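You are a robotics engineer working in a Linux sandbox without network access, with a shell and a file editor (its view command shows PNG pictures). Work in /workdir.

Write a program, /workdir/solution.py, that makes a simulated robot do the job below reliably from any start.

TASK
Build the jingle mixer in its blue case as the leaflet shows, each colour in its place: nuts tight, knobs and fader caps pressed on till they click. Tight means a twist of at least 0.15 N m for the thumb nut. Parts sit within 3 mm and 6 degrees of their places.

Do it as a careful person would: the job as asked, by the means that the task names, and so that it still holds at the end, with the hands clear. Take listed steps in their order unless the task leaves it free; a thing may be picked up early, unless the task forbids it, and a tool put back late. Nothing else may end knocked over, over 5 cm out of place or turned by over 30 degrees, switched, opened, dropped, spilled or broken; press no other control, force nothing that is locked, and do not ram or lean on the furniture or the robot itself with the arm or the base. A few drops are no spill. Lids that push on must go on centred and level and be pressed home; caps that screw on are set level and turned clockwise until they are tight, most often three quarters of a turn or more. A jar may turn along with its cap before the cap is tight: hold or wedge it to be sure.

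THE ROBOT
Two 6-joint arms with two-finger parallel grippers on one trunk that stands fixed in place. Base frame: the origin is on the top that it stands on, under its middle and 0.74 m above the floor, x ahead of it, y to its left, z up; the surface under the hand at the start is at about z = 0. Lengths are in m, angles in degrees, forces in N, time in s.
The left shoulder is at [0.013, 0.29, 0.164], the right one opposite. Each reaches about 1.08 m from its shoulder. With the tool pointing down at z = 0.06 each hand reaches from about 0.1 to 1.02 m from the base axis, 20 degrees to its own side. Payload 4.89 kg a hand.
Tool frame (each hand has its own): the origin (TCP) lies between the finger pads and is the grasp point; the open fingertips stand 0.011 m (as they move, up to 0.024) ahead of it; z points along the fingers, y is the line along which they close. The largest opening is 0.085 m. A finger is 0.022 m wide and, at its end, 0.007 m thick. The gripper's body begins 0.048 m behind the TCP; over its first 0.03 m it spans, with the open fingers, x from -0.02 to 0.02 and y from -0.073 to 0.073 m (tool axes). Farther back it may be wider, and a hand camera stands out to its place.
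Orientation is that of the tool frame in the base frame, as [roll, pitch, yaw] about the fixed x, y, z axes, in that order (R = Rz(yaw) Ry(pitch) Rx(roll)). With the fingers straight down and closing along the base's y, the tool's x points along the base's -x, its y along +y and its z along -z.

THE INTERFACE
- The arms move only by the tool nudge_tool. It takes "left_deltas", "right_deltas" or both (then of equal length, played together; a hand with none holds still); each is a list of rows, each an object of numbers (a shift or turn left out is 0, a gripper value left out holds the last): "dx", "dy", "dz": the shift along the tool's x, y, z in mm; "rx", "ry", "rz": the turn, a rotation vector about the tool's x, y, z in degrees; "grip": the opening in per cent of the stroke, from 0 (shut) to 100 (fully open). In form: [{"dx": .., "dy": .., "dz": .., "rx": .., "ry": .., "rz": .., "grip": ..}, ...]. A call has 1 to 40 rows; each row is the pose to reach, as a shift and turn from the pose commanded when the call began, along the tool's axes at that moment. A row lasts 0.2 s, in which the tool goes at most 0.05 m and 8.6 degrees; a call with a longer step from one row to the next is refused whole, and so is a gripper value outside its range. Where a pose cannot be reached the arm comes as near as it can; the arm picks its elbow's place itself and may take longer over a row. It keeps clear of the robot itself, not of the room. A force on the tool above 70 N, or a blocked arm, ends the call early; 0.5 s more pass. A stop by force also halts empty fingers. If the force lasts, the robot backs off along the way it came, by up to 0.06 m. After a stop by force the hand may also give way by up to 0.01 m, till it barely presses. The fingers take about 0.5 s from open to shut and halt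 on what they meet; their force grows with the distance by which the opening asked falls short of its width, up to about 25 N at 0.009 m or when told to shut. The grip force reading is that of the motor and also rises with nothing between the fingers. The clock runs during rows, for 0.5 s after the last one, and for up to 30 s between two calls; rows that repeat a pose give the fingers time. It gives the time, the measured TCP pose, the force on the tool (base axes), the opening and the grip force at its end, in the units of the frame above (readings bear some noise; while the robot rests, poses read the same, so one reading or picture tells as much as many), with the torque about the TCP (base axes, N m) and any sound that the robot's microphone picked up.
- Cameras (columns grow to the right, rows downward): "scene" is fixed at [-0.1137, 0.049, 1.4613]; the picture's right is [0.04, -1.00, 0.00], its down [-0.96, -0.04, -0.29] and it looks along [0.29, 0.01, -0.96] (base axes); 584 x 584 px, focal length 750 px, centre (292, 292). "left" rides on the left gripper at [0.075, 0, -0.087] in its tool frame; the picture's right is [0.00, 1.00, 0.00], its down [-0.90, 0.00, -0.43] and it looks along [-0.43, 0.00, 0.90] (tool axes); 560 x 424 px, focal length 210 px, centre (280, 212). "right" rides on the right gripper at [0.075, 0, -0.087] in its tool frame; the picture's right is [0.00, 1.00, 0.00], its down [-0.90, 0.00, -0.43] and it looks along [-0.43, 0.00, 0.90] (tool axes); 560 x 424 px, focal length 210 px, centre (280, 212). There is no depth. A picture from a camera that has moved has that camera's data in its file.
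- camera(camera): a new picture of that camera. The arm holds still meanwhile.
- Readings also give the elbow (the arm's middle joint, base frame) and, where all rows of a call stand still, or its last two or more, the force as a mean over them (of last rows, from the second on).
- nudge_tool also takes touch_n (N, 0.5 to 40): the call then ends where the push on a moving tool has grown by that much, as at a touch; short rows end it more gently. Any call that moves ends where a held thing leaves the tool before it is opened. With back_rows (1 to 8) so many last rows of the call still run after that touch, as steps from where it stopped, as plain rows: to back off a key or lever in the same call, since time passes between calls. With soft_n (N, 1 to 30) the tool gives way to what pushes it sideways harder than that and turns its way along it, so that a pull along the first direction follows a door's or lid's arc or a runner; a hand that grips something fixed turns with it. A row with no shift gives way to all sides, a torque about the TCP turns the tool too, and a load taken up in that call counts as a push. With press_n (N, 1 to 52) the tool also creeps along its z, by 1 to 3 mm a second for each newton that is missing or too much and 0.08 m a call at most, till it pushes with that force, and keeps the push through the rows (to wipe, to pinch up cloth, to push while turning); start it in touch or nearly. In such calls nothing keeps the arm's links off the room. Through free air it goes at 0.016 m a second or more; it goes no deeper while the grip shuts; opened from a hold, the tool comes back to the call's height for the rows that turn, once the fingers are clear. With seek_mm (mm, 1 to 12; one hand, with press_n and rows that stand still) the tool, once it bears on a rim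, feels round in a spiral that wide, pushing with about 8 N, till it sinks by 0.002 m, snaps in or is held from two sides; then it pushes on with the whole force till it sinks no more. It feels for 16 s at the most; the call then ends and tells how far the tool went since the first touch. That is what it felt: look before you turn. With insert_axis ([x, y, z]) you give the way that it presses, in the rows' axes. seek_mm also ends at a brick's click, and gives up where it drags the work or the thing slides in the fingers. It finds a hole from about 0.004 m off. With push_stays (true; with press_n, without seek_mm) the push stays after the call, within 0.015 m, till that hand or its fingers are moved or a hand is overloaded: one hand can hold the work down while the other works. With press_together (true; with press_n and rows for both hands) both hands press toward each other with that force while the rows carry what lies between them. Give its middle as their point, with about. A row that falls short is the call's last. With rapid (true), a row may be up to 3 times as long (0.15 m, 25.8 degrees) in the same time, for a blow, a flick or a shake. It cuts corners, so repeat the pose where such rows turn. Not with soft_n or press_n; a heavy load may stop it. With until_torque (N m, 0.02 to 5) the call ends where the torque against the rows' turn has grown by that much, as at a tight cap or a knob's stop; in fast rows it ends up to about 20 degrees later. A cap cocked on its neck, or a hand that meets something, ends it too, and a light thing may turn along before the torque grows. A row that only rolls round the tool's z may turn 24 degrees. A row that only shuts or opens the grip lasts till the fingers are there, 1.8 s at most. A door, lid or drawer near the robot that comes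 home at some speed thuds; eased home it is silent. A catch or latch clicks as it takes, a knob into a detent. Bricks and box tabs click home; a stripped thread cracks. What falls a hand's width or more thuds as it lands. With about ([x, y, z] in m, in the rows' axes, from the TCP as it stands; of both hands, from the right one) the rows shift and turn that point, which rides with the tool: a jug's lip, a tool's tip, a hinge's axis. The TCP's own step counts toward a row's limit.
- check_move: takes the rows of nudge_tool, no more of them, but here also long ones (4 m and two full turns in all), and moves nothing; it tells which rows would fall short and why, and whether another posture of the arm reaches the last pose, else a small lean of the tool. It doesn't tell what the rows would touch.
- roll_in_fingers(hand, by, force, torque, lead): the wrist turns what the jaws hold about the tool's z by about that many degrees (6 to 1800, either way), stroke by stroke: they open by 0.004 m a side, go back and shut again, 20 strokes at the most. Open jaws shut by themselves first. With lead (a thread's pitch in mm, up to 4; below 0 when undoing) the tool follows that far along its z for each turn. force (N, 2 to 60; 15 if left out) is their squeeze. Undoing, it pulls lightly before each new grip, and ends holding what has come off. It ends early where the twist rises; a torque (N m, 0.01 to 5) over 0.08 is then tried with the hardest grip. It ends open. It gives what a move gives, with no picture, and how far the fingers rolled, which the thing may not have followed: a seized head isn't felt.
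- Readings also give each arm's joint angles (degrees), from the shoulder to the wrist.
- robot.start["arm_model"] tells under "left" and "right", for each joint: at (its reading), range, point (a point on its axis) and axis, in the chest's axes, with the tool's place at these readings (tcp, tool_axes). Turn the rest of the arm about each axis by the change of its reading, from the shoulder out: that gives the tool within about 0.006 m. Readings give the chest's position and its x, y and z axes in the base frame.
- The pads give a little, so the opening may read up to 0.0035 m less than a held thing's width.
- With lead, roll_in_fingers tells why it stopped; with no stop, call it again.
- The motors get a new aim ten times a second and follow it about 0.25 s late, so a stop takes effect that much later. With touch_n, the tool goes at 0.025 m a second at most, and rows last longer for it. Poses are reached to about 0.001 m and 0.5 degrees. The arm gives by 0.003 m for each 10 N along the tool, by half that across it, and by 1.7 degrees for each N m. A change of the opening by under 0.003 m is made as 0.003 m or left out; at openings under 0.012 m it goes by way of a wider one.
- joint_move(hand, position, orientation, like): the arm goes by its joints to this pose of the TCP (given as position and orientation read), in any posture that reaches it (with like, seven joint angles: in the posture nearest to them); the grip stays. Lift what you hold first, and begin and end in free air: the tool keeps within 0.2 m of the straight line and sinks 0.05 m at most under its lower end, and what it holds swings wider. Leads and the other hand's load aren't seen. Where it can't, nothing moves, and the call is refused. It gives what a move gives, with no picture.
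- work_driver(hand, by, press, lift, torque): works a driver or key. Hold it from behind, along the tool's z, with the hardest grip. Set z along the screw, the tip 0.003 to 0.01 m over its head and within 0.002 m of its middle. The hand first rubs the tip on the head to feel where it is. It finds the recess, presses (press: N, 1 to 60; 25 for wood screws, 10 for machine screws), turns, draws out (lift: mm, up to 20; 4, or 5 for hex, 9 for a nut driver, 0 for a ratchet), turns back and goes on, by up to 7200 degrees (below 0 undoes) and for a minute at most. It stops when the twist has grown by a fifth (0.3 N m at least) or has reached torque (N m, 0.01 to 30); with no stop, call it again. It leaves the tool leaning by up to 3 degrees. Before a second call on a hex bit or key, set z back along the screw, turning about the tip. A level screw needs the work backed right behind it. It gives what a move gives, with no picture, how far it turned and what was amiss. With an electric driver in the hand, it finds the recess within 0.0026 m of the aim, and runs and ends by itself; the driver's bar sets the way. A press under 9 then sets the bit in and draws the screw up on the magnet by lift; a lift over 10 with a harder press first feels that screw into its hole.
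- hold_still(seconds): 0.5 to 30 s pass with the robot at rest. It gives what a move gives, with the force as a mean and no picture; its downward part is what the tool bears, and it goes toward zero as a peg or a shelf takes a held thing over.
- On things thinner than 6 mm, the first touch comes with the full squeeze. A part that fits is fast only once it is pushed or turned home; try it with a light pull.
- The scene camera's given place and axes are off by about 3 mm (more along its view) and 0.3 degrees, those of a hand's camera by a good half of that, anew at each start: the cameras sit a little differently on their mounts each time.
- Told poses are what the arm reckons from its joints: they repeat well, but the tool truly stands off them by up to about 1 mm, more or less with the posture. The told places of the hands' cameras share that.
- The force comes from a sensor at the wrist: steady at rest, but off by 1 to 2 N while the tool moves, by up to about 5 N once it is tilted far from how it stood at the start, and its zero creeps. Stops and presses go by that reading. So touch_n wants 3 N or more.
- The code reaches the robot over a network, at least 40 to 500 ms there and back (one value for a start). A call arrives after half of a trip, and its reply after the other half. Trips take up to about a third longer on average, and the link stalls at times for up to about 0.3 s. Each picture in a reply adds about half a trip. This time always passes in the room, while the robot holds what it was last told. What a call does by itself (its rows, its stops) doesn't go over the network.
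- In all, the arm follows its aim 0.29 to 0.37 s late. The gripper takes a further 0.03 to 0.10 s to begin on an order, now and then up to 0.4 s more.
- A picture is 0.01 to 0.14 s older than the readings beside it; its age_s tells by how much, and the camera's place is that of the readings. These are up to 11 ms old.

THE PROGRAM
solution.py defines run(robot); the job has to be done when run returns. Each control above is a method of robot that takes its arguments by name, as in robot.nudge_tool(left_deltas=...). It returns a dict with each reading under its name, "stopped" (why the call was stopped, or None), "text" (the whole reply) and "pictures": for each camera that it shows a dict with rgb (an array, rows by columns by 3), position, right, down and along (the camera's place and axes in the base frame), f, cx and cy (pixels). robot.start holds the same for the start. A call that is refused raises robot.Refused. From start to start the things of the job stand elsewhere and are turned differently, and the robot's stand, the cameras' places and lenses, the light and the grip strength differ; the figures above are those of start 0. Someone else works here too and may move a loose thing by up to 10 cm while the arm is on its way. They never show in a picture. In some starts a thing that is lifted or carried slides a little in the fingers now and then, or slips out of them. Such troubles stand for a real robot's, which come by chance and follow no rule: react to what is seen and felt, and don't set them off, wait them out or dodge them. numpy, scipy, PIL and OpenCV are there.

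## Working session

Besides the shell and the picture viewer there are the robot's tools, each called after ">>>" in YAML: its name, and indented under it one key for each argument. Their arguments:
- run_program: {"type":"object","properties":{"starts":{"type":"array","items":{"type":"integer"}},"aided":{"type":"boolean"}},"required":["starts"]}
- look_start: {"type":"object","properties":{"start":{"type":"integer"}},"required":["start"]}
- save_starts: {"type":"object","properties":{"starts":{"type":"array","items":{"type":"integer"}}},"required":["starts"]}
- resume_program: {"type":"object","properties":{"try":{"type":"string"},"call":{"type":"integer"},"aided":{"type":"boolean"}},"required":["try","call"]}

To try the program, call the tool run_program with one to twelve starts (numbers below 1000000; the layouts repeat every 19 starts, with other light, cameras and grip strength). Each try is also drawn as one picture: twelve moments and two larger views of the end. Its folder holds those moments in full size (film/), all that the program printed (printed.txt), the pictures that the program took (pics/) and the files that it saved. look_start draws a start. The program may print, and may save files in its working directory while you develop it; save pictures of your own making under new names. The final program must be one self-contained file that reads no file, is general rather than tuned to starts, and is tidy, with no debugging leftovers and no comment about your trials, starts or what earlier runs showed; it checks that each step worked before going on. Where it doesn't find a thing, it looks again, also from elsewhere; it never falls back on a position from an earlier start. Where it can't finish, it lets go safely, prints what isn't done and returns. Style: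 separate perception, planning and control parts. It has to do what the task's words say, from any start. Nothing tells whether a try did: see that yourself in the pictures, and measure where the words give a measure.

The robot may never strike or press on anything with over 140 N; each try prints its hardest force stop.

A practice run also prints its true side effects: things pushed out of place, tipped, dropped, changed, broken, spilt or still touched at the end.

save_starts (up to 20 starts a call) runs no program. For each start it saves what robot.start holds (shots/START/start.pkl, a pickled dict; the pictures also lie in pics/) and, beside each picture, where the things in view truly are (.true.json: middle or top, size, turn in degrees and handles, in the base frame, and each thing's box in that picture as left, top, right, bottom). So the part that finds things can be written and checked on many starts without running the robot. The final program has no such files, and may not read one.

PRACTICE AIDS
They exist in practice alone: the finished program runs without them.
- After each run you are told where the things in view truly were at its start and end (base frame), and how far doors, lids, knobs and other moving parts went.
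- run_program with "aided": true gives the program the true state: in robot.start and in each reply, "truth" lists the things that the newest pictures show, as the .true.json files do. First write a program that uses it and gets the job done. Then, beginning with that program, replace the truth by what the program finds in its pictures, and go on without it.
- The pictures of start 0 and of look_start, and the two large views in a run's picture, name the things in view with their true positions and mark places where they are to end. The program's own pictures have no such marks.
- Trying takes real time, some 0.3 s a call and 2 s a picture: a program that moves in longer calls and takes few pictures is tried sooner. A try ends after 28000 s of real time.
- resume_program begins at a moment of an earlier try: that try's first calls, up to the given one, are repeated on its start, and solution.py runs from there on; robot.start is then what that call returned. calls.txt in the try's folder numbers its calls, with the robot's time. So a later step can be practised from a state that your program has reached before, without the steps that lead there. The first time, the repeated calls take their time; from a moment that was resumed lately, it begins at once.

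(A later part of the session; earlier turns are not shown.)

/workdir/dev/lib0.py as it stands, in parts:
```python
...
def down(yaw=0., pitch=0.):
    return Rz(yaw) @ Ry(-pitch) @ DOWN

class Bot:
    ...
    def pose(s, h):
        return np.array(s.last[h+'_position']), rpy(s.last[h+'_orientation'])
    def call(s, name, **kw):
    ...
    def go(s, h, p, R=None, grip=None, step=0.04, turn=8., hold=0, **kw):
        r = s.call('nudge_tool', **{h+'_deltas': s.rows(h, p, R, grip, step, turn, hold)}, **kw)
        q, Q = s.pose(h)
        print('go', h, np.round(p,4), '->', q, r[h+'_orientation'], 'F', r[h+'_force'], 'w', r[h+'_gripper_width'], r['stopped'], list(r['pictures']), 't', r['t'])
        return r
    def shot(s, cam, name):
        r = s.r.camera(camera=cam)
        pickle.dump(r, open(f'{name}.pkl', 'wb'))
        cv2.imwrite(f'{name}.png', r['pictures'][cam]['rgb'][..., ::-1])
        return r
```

View /workdir/tmp/a.png

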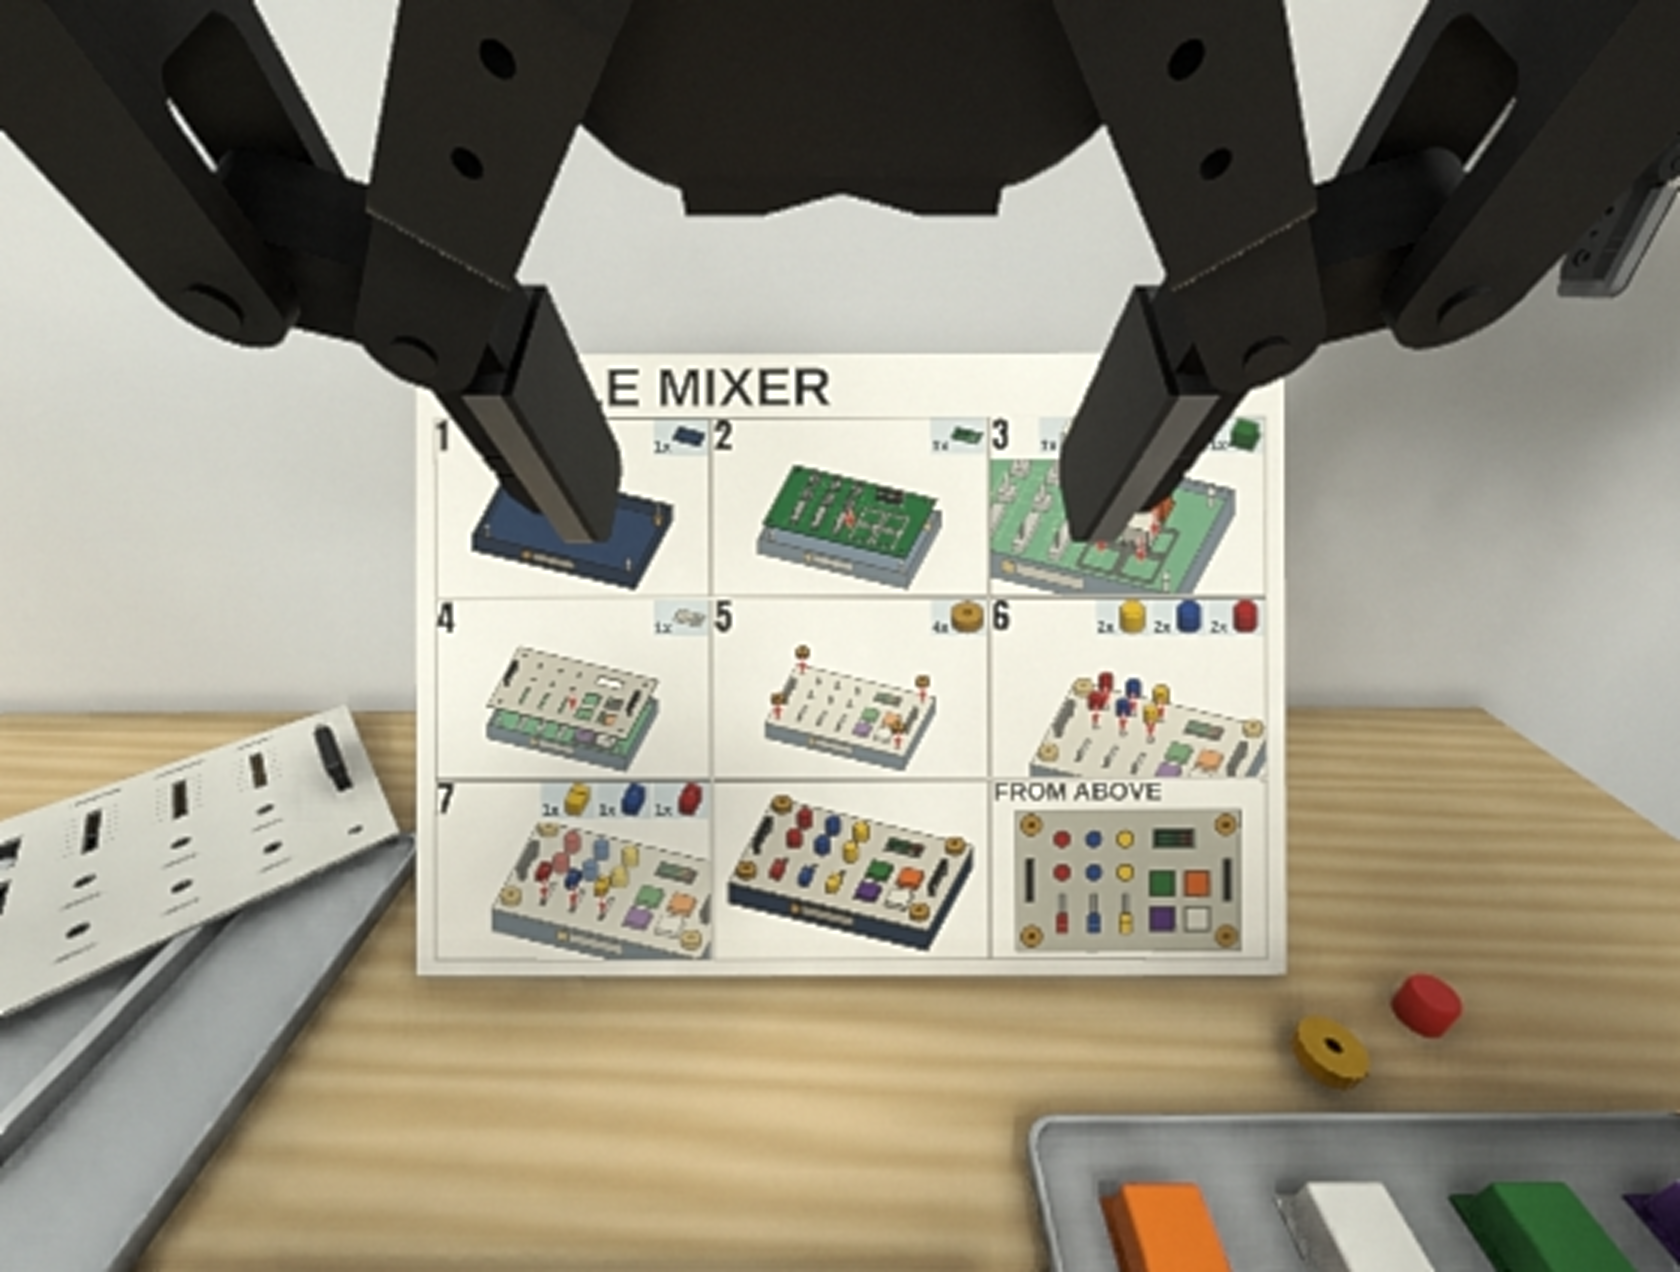

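View /workdir/tmp/b.png

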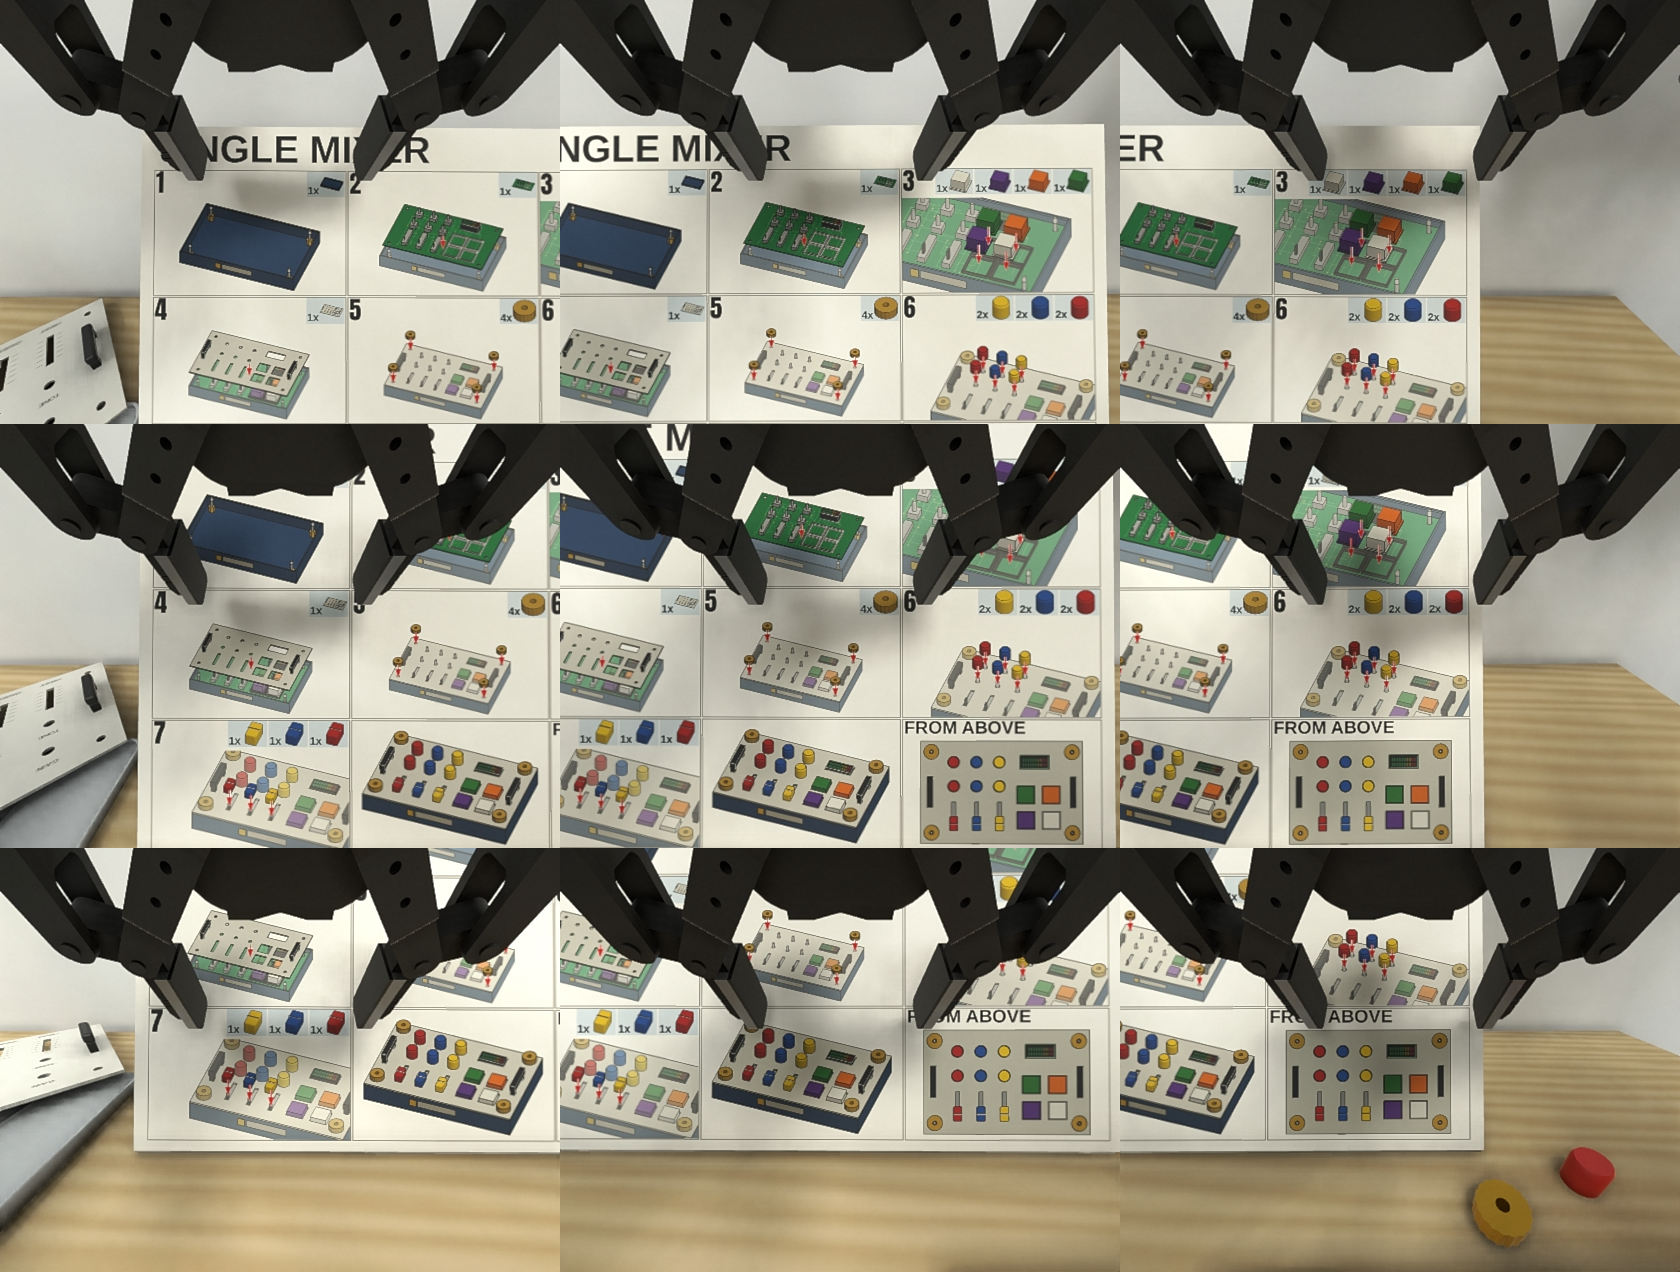

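```bash
cd /workdir; cat > tmp/grid.py <<'E'
import sys,cv2,numpy as np
# grid.py out cols scale files...   (hand pictures are turned upright)
out,cols,sc=sys.argv[1],int(sys.argv[2]),float(sys.argv[3])
I=[]
for f in sys.argv[4:]:
    im=cv2.imread(f)
    if im.shape[0]==424: im=im[::-1,::-1]
    im=cv2.resize(im,None,fx=sc,fy=sc,interpolation=cv2.INTER_CUBIC if sc>1 else cv2.INTER_AREA)
    cv2.putText(im,'/'.join(f.split('/')[-3:])[-34:],(5,15),0,0.5,(255,255,0),1)
    I.append(im)
H=max(i.shape[0] for i in I);W=max(i.shape[1] for i in I)
I=[cv2.copyMakeBorder(i,0,H-i.shape[0],0,W-i.shape[1],0) for i in I]
while len(I)%cols: I.append(I[0]*0)
cv2.imwrite(out,np.vstack([np.hstack(I[i:i+cols]) for i in range(0,len(I),cols)]))
E
R=runs/003_start0; python3 tmp/grid.py tmp/a.png 2 1.6 $R/case.png $R/board.png $R/board1.png $R/board2.png;  python3 tmp/grid.py tmp/b.png 2 1.6 $R/panel.png $R/tray.png $R/tray1.png $R/near.png; python3 -c "
import pickle
for n in ['near','case','leaf0']:
  print([(t['name'],t['centre']) for t in pickle.load(open('$R/'+n+'.pkl','rb'))['truth']])"
```

```text
[('circuit board', [0.265, 0.425, 0.032]), ('front panel', [0.522, 0.444, 0.029]), ('green jingle pad', [0.371, -0.208, 0.015]), ('orange jingle pad', [0.371, -0.08, 0.015]), ('purple jingle pad', [0.371, -0.272, 0.015]), ('white jingle pad', [0.371, -0.144, 0.015]), ('thumb nut', [0.311, -0.08, 0.011]), ('thumb nut', [0.311, -0.144, 0.011]), ('thumb nut', [0.434, -0.179, 0.007]), ('thumb nut', [0.311, -0.272, 0.011]), ('red knob', [0.265, -0.101, 0.014]), ('red knob', [0.454, -0.237, 0.01]), ('blue knob', [0.275, -0.192, 0.014]), ('blue knob', [0.111, -0.119, 0.01]), ('yellow knob', [0.268, -0.235, 0.014]), ('yellow knob', [0.254, -0.276, 0.014])]
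[('circuit board', [0.265, 0.425, 0.032]), ('front panel', [0.522, 0.444, 0.029]), ('green jingle pad', [0.371, -0.208, 0.015]), ('orange jingle pad', [0.371, -0.08, 0.015]), ('purple jingle pad', [0.371, -0.272, 0.015]), ('white jingle pad', [0.371, -0.144, 0.015]), ('thumb nut', [0.311, -0.08, 0.011]), ('thumb nut', [0.311, -0.144, 0.011]), ('thumb nut', [0.434, -0.179, 0.007]), ('thumb nut', [0.311, -0.272, 0.011]), ('red knob', [0.265, -0.101, 0.014]), ('red knob', [0.454, -0.237, 0.01]), ('blue knob', [0.275, -0.192, 0.014]), ('blue knob', [0.111, -0.119, 0.01]), ('yellow knob', [0.268, -0.235, 0.014]), ('yellow knob', [0.254, -0.276, 0.014])]
[('circuit board', [0.265, 0.425, 0.032]), ('front panel', [0.522, 0.444, 0.029]), ('green jingle pad', [0.371, -0.208, 0.015]), ('orange jingle pad', [0.371, -0.08, 0.015]), ('purple jingle pad', [0.371, -0.272, 0.015]), ('white jingle pad', [0.371, -0.144, 0.015]), ('thumb nut', [0.311, -0.08, 0.011]), ('thumb nut', [0.311, -0.144, 0.011]), ('thumb nut', [0.434, -0.179, 0.007]), ('thumb nut', [0.311, -0.272, 0.011]), ('red knob', [0.265, -0.101, 0.014]), ('red knob', [0.454, -0.237, 0.01]), ('blue knob', [0.275, -0.192, 0.014]), ('blue knob', [0.111, -0.119, 0.01]), ('yellow knob', [0.268, -0.235, 0.014]), ('yellow knob', [0.254, -0.276, 0.014])]
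```

View /workdir/tmp/a.png

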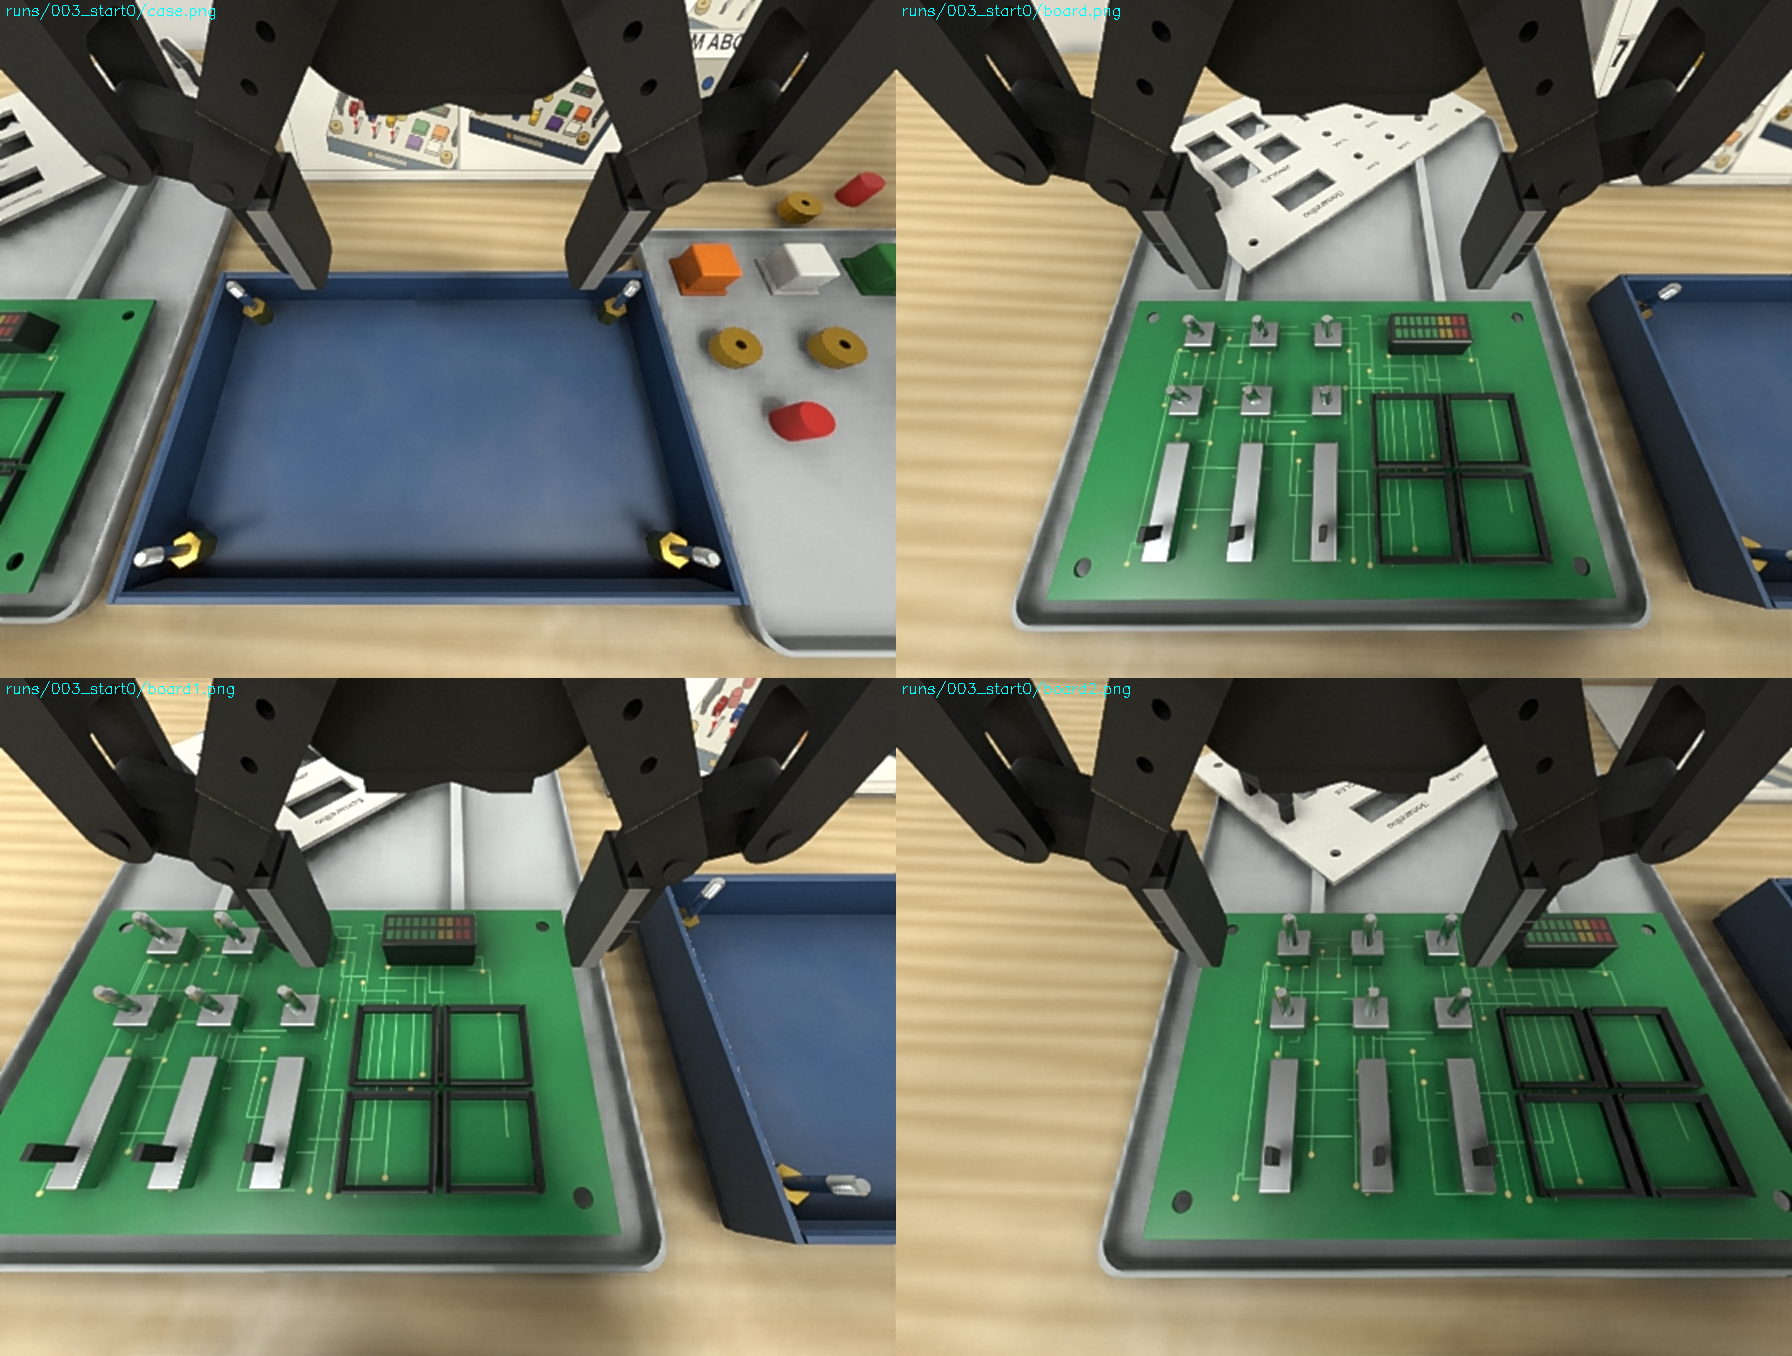

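View /workdir/tmp/b.png

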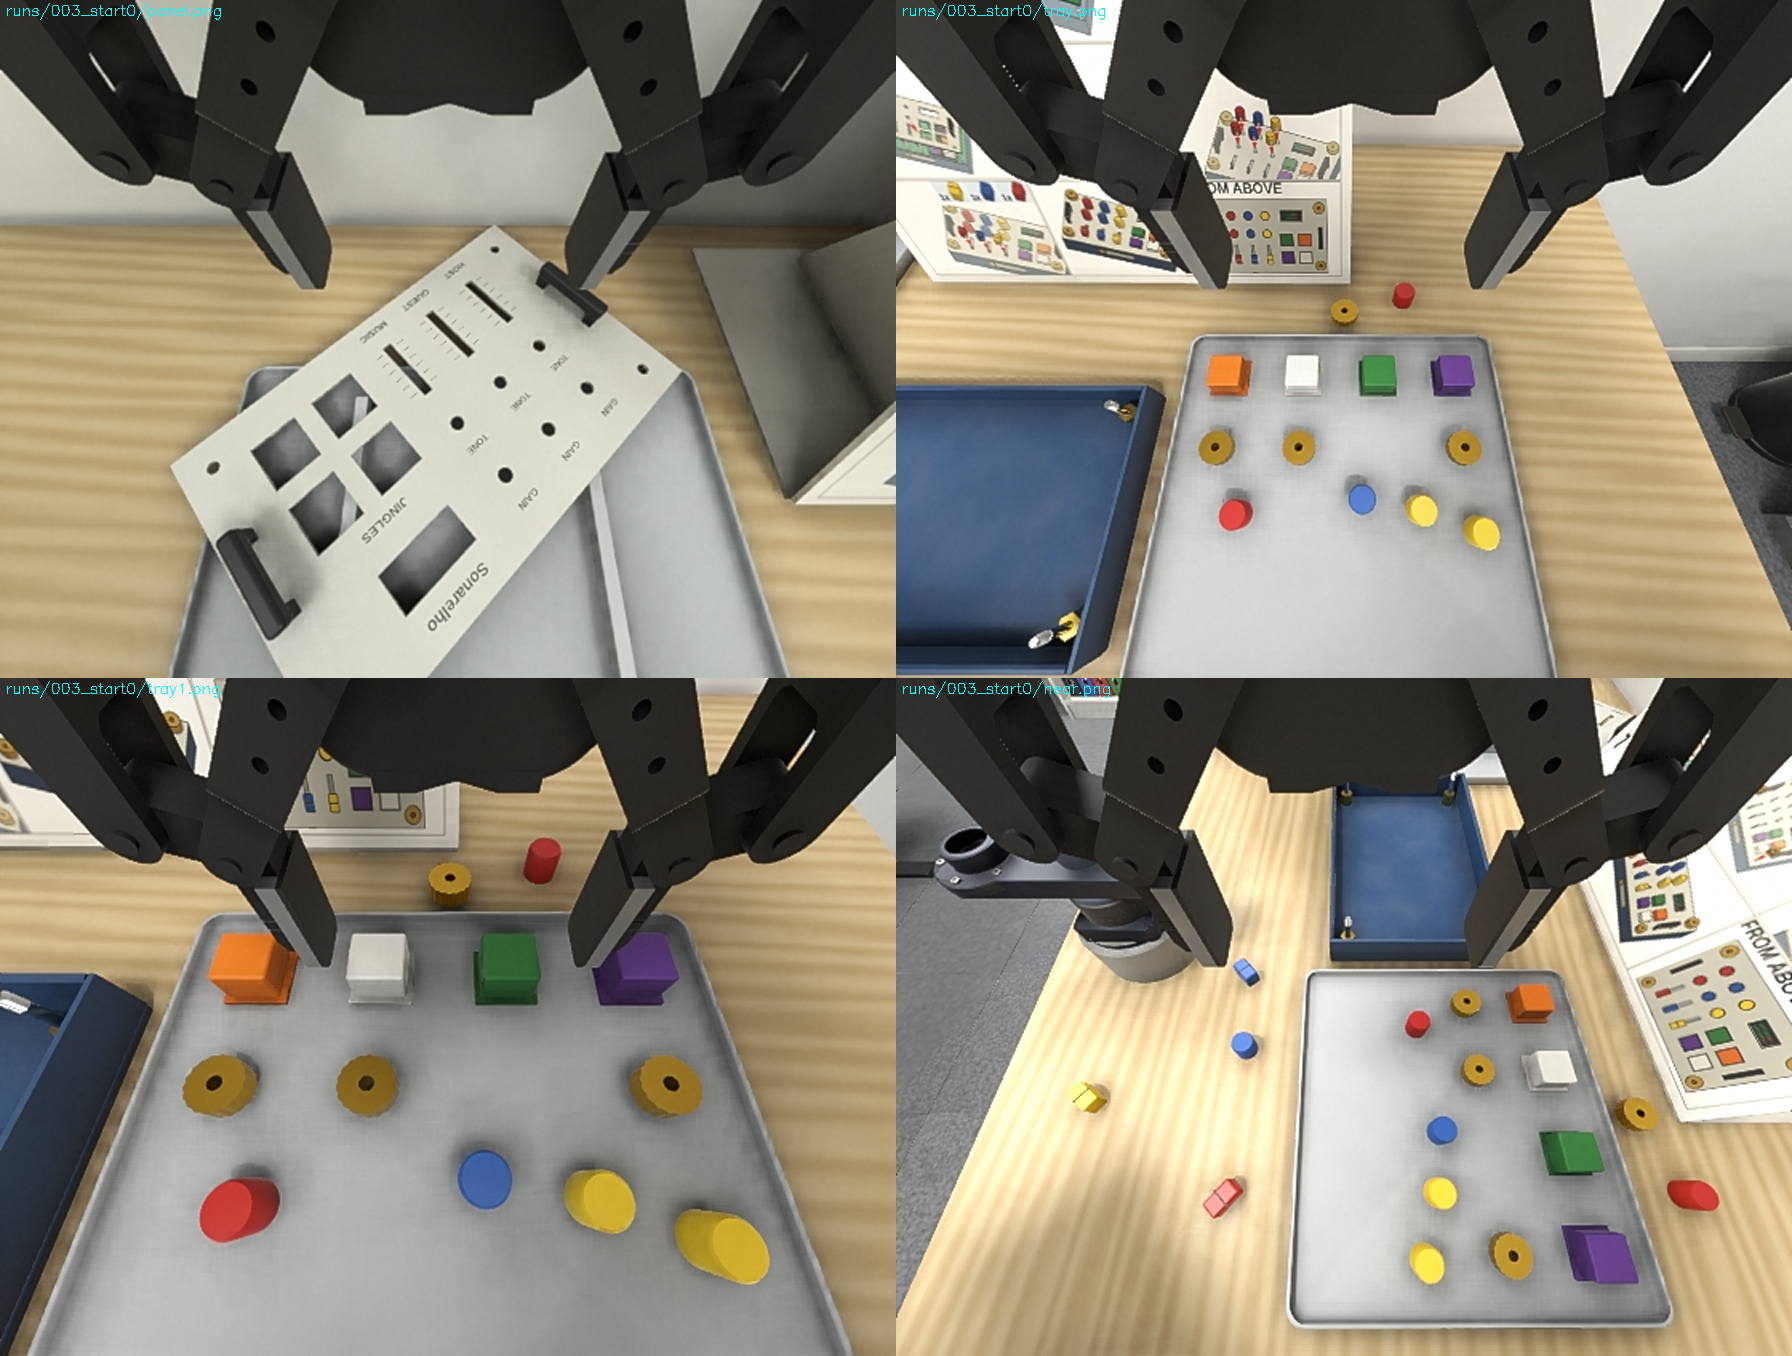

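```bash
cd /workdir; cat dev/lib0.py > solution.py; cat >> solution.py <<'E'

CAM = np.array([0.075, 0, -0.087])
def look(b, h, tgt, dist, yaw, pitch, name, off=15):
    R = down(yaw, pitch)
    a = math.radians(25.5 - off)
    d = R @ np.array([-math.sin(a), 0, math.cos(a)])
    p = np.array(tgt) - d*dist - R @ CAM
    b.go(h, p, R, hold=2); b.shot(h, name)
    pickle.dump(b.last, open(name+'_r.pkl', 'wb'))

def run(robot):
    b = Bot(robot)
    b.go('left', [0.40, 0.1, 0.32], down(0, 0))
    k = 0
    for tgt in ([0.265,0.425,0.02],):
        for yaw in (0, -60, -120, -170, -85, 0, 60, 120):
            look(b, 'left', tgt, 0.19, yaw, 0, f'b{k}'); k += 1
    look(b, 'left', [0.265,0.425,0.02], 0.19, 0, 0, f'b{k}'); k+=1
    look(b, 'left', [0.265,0.425,0.02], 0.19, 90, 30, f'b{k}'); k+=1
    look(b, 'left', [0.265,0.425,0.02], 0.19, 0, 0, f'b{k}'); k+=1
    look(b, 'left', [0.265,0.425,0.02], 0.19, -90, 30, f'b{k}'); k+=1
    k = 0
    for yaw in (-90, -45, 0, 45, 90):
        look(b, 'left', [0.52,0.444,0.02], 0.21, yaw, 0, f'p{k}'); k += 1
    look(b, 'left', [0.52,0.444,0.02], 0.2, 0, 30, f'p{k}'); k += 1
    look(b, 'left', [0.44,0.53,0.02], 0.17, -47, 35, f'p{k}'); k += 1
    look(b, 'left', [0.44,0.53,0.02], 0.17, 43, 35, f'p{k}'); k += 1
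    k = 0
    b.go('left', [0.30, 0.3, 0.2], down(0, 0))
    for yaw in (0, 90, 45, -45, -90, -135):
        look(b, 'left', [0.27,0.11,0.03], 0.2, yaw, 0, f'c{k}'); k += 1
    look(b, 'left', [0.27,0.11,0.03], 0.2, -90, 30, f'c{k}'); k += 1
    look(b, 'left', [0.22,0.11,0.03], 0.2, 0, 20, f'c{k}'); k += 1
    b.go('left', [0.30, 0.3, 0.2], down(0, 0))
    b.go('left', [0.35, 0.1, 0.25], down(0, 35))
    for g in (100, 70, 50, 35, 25, 15, 0):
        b.go('left', [0.35, 0.1, 0.25], down(0, 35), grip=g, hold=3); b.shot('left', f'g{g}')
        pickle.dump(b.last, open(f'g{g}_r.pkl', 'wb'))
    b.go('left', [0.30, 0.3, 0.2], down(0, 0), grip=100)
    b.go('right', [0.3, -0.2, 0.2], down(0, 0))
    k = 0
    for tgt, yaw, pitch in (([0.33,-0.14,0.01],0,0),([0.33,-0.14,0.01],0,30),([0.33,-0.2,0.01],90,35),([0.33,-0.14,0.01],90,0),([0.11,-0.1,0.01],90,0),([0.11,-0.1,0.01],150,0),([0.11,-0.1,0.01],150,35)):
        look(b, 'right', tgt, 0.16, yaw, pitch, f's{k}'); k += 1
E
cat > dev/cam.py <<'E'
import pickle, json, numpy as np, cv2
class View:
    def __init__(s, p):
        s.rgb = p['rgb']; s.c = np.array(p['position'], float)
        M = np.array([p['right'], p['down'], p['along']], float).T
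        u,_,vt = np.linalg.svd(M); s.R = u@vt
        s.f, s.cx, s.cy = p['f'], p['cx']-0.5, p['cy']-0.5
    def proj(s, P):
        q = (np.asarray(P)-s.c) @ s.R
        return np.stack([s.cx + s.f*q[...,0]/q[...,2], s.cy + s.f*q[...,1]/q[...,2]], -1)
    def ortho(s, org, ex, ey, w, h, res):
        u,v = np.meshgrid((np.arange(w)-w/2+.5)*res, (np.arange(h)-h/2+.5)*res)
        P = np.asarray(org) + u[...,None]*np.asarray(ex) - v[...,None]*np.asarray(ey)
        m = s.proj(P).astype(np.float32)
        return cv2.remap(s.rgb, m[...,0], m[...,1], cv2.INTER_CUBIC)
def load(f):
    d = pickle.load(open(f,'rb')); return View(list(d['pictures'].values())[0])
def gridlines(im, res, step=0.01):
    im = im.copy(); h,w = im.shape[:2]; o = im.copy()
    for k in range(-30,31):
        x = int(round(w/2-.5 + k*step/res)); y = int(round(h/2-.5 - k*step/res))
        cv2.line(o,(x,0),(x,h),(255,0,255),1); cv2.line(o,(0,y),(w,y),(255,0,255),1)
    im = cv2.addWeighted(im,.7,o,.3,0)
    for k in range(-30,31,2):
        x = int(round(w/2-.5 + k*step/res)); y = int(round(h/2-.5 - k*step/res))
        cv2.putText(im,str(round(k*step*1000)),(x-10,12),0,.4,(255,0,0),1); cv2.putText(im,str(round(k*step*1000)),(0,y+4),0,.4,(255,0,0),1)
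    return im
E
cat > tmp/o.py <<'E'
import sys; sys.path.insert(0,'dev')
from cam import *
v=load('runs/003_start0/board.pkl')
im=v.ortho([0.265,0.425,0.018],[0,-1,0],[1,0,0],1450,950,0.0002)
cv2.imwrite('tmp/a.png',gridlines(im,0.0002)[...,::-1])
v=load('runs/003_start0/panel.pkl');a=np.radians(133)
im=v.ortho([0.522,0.444,0.019],[np.cos(a),np.sin(a),0],[-np.sin(a),np.cos(a),0],1450,950,0.0002)
cv2.imwrite('tmp/b.png',gridlines(im,0.0002)[...,::-1])
E
python3 tmp/o.py
```

```text
(no output)
```

View /workdir/tmp/a.png

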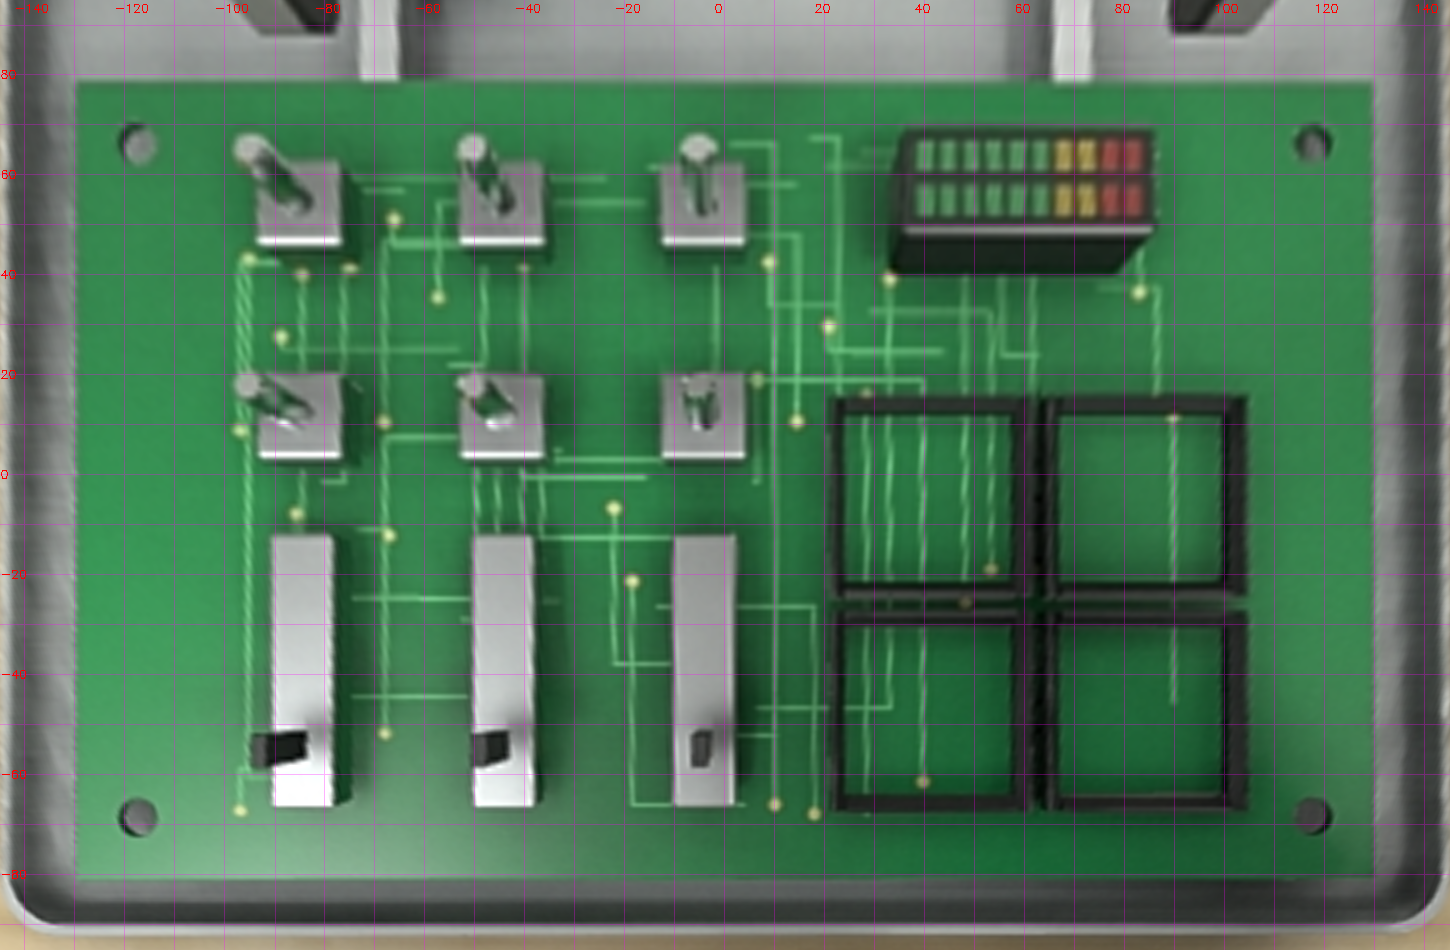

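View /workdir/tmp/b.png

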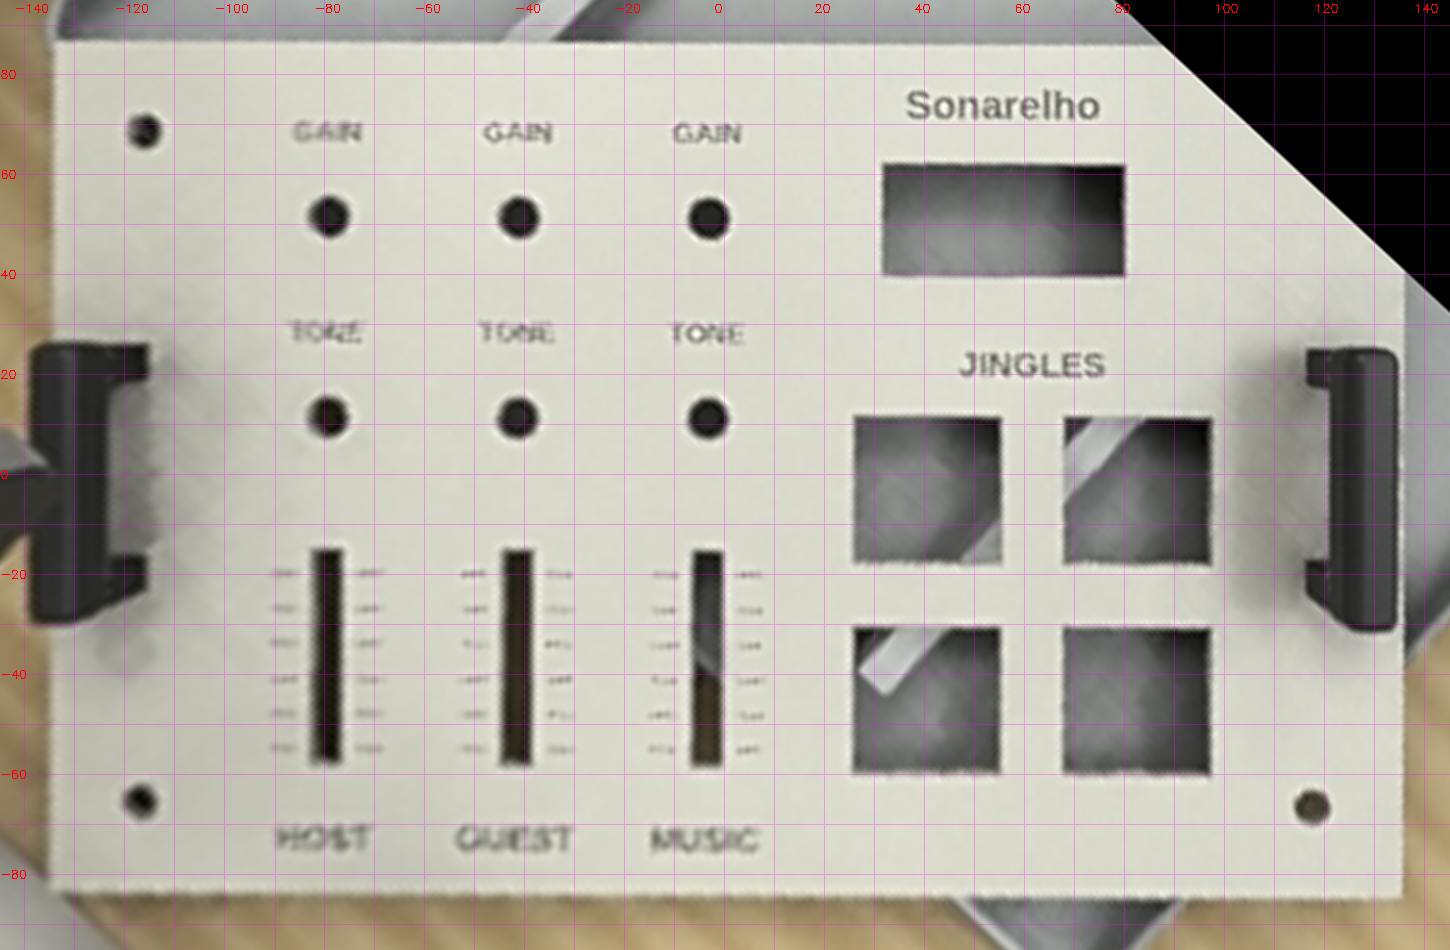

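>>> run_program:
  starts: [0]

```text
start 0: the program ran to its end; ended at 120 s after 90 calls; force stops 0; side effects: none; picture: runs/004_start0/film.png
truly, at the start (base frame, m): circuit board middle [0.265, 0.425, 0.032], turned -90.0 degrees; front panel middle [0.522, 0.444, 0.029], turned 133.0 degrees; green jingle pad middle [0.371, -0.208, 0.015], turned -90.0 degrees; orange jingle pad middle [0.371, -0.08, 0.015], turned -90.0 degrees; purple jingle pad middle [0.371, -0.272, 0.015], turned -90.0 degrees; white jingle pad middle [0.371, -0.144, 0.015], turned -90.0 degrees; thumb nut middle [0.311, -0.08, 0.011], turned -90.0 degrees; thumb nut middle [0.311, -0.144, 0.011], turned -90.0 degrees; thumb nut middle [0.434, -0.179, 0.007], turned -92.0 degrees; thumb nut middle [0.311, -0.272, 0.011], turned -90.0 degrees; red knob middle [0.265, -0.101, 0.014], turned -126.0 degrees; red knob middle [0.454, -0.237, 0.01], turned -6.0 degrees; blue knob middle [0.275, -0.192, 0.014], turned 16.0 degrees; blue knob middle [0.111, -0.119, 0.01], turned 52.0 degrees; yellow knob middle [0.268, -0.235, 0.014], turned -116.0 degrees; yellow knob middle [0.254, -0.276, 0.014], turned -90.0 degrees
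truly, at the end (base frame, m): circuit board middle [0.265, 0.425, 0.032], turned -90.0 degrees; front panel middle [0.522, 0.444, 0.029], turned 133.0 degrees; green jingle pad middle [0.371, -0.208, 0.015], turned -90.0 degrees; orange jingle pad middle [0.371, -0.08, 0.015], turned -90.0 degrees; purple jingle pad middle [0.371, -0.272, 0.015], turned -90.0 degrees; white jingle pad middle [0.371, -0.144, 0.015], turned -90.0 degrees; thumb nut middle [0.311, -0.08, 0.011], turned -90.0 degrees; thumb nut middle [0.311, -0.144, 0.011], turned -90.0 degrees; thumb nut middle [0.434, -0.179, 0.007], turned -92.0 degrees; red knob middle [0.265, -0.101, 0.014], turned -126.0 degrees; red knob middle [0.454, -0.237, 0.01], turned -6.0 degrees; blue knob middle [0.111, -0.119, 0.01], turned 52.0 degrees; red fader cap middle [0.111, -0.238, 0.008], turned -42.0 degrees; blue fader cap middle [0.103, -0.042, 0.008], turned 42.0 degrees; yellow fader cap middle [-0.013, -0.164, 0.008], turned 53.0 degrees; mixer knob tray middle [0.286, -0.176, 0.006], turned -90.0 degrees
 0.0822 0.1392] [179.9, -0.1, 44.9] F [0.3, 0.0, 0.3] w 0.0853 None [] t 77.3
go left [0.27   0.1314 0.1442] -> [0.2703 0.1315 0.1443] [179.8, 30.0, 89.9] F [1.1, -1.1, -0.7] w 0.0853 None [] t 80.2
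go left [0.2187 0.11   0.1462] -> [0.2187 0.1105 0.1462] [179.7, 20.1, -179.9] F [0.3, 1.4, 0.6] w 0.0853 None [] t 83.8
go left [0.3 0.3 0.2] -> [0.3003 0.2998 0.1996] [-179.3, -0.2, 179.7] F [-0.6, 0.3, 0.1] w 0.0853 None [] t 85.9
go left [0.35 0.1  0.25] -> [0.351  0.0995 0.2474] [179.3, 34.8, 180.0] F [-0.6, 3.0, 0.9] w 0.0853 None [] t 87.8
go left [0.35 0.1  0.25] -> [0.3495 0.1006 0.2508] [-180.0, 34.9, 179.8] F [-0.8, 2.2, 0.5] w 0.0853 None [] t 89.3
go left [0.35 0.1  0.25] -> [0.3505 0.0997 0.2496] [-180.0, 35.4, 179.8] F [-0.6, 2.4, 0.5] w 0.0592 None [] t 91.0
go left [0.35 0.1  0.25] -> [0.3495 0.0996 0.2497] [-180.0, 34.9, -179.7] F [-0.5, 2.6, 0.5] w 0.0423 None [] t 92.7
go left [0.35 0.1  0.25] -> [0.3503 0.1006 0.2505] [-180.0, 34.9, 179.8] F [-0.7, 2.5, 0.5] w 0.0291 None [] t 94.3
go left [0.35 0.1  0.25] -> [0.3504 0.0997 0.2496] [-180.0, 34.9, 179.8] F [-0.5, 2.5, 1.0] w 0.0212 None [] t 96.0
go left [0.35 0.1  0.25] -> [0.3497 0.0997 0.2504] [-180.0, 34.9, -179.7] F [-0.5, 2.6, 0.8] w 0.0124 None [] t 97.6
go left [0.35 0.1  0.25] -> [0.3496 0.1007 0.2498] [-179.9, 35.4, 179.9] F [-0.6, 2.6, 0.8] w 0.0 None [] t 99.3
go left [0.3 0.3 0.2] -> [0.2992 0.2989 0.2005] [-179.6, 0.1, 180.0] F [-0.1, -0.3, -0.1] w 0.0853 None [] t 101.5
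go right [ 0.3 -0.2  0.2] -> [ 0.2993 -0.2003  0.2003] [-179.9, 0.2, -180.0] F [0.5, -0.2, -0.1] w 0.0853 None [] t 104.0
go right [ 0.3758 -0.14    0.0803] -> [ 0.3755 -0.1396  0.0798] [-180.0, -0.2, 180.0] F [0.2, 0.0, -0.4] w 0.0853 None [] t 105.9
go right [ 0.3345 -0.14    0.0938] -> [ 0.3351 -0.1401  0.0938] [179.7, 29.9, 179.9] F [0.3, 0.4, -0.3] w 0.0853 None [] t 107.9
go right [ 0.33   -0.2028  0.0939] -> [ 0.3323 -0.1638  0.0941] [178.9, 31.8, -146.1] F [0.1, 1.6, -0.4] w 0.0853 None [] t 109.8
go right [ 0.33   -0.0942  0.0803] -> [ 0.331  -0.0942  0.08  ] [-179.8, 0.1, -90.2] F [0.0, 0.3, 0.1] w 0.0853 None [] t 112.6
go right [ 0.11   -0.0542  0.0803] -> [ 0.1095 -0.0546  0.0817] [-180.0, 0.1, -90.2] F [0.3, 0.4, -0.6] w 0.0853 None [] t 115.1
go right [ 0.0703 -0.0771  0.0803] -> [ 0.0712 -0.0765  0.0801] [179.9, 0.1, -29.9] F [0.4, 0.5, -0.6] w 0.0853 None [] t 118.0
go right [ 0.1124 -0.1014  0.0939] -> [ 0.1118 -0.1011  0.0934] [-179.9, 34.9, -29.8] F [0.2, 1.6, -0.5] w 0.0853 None [] t 120.2
```

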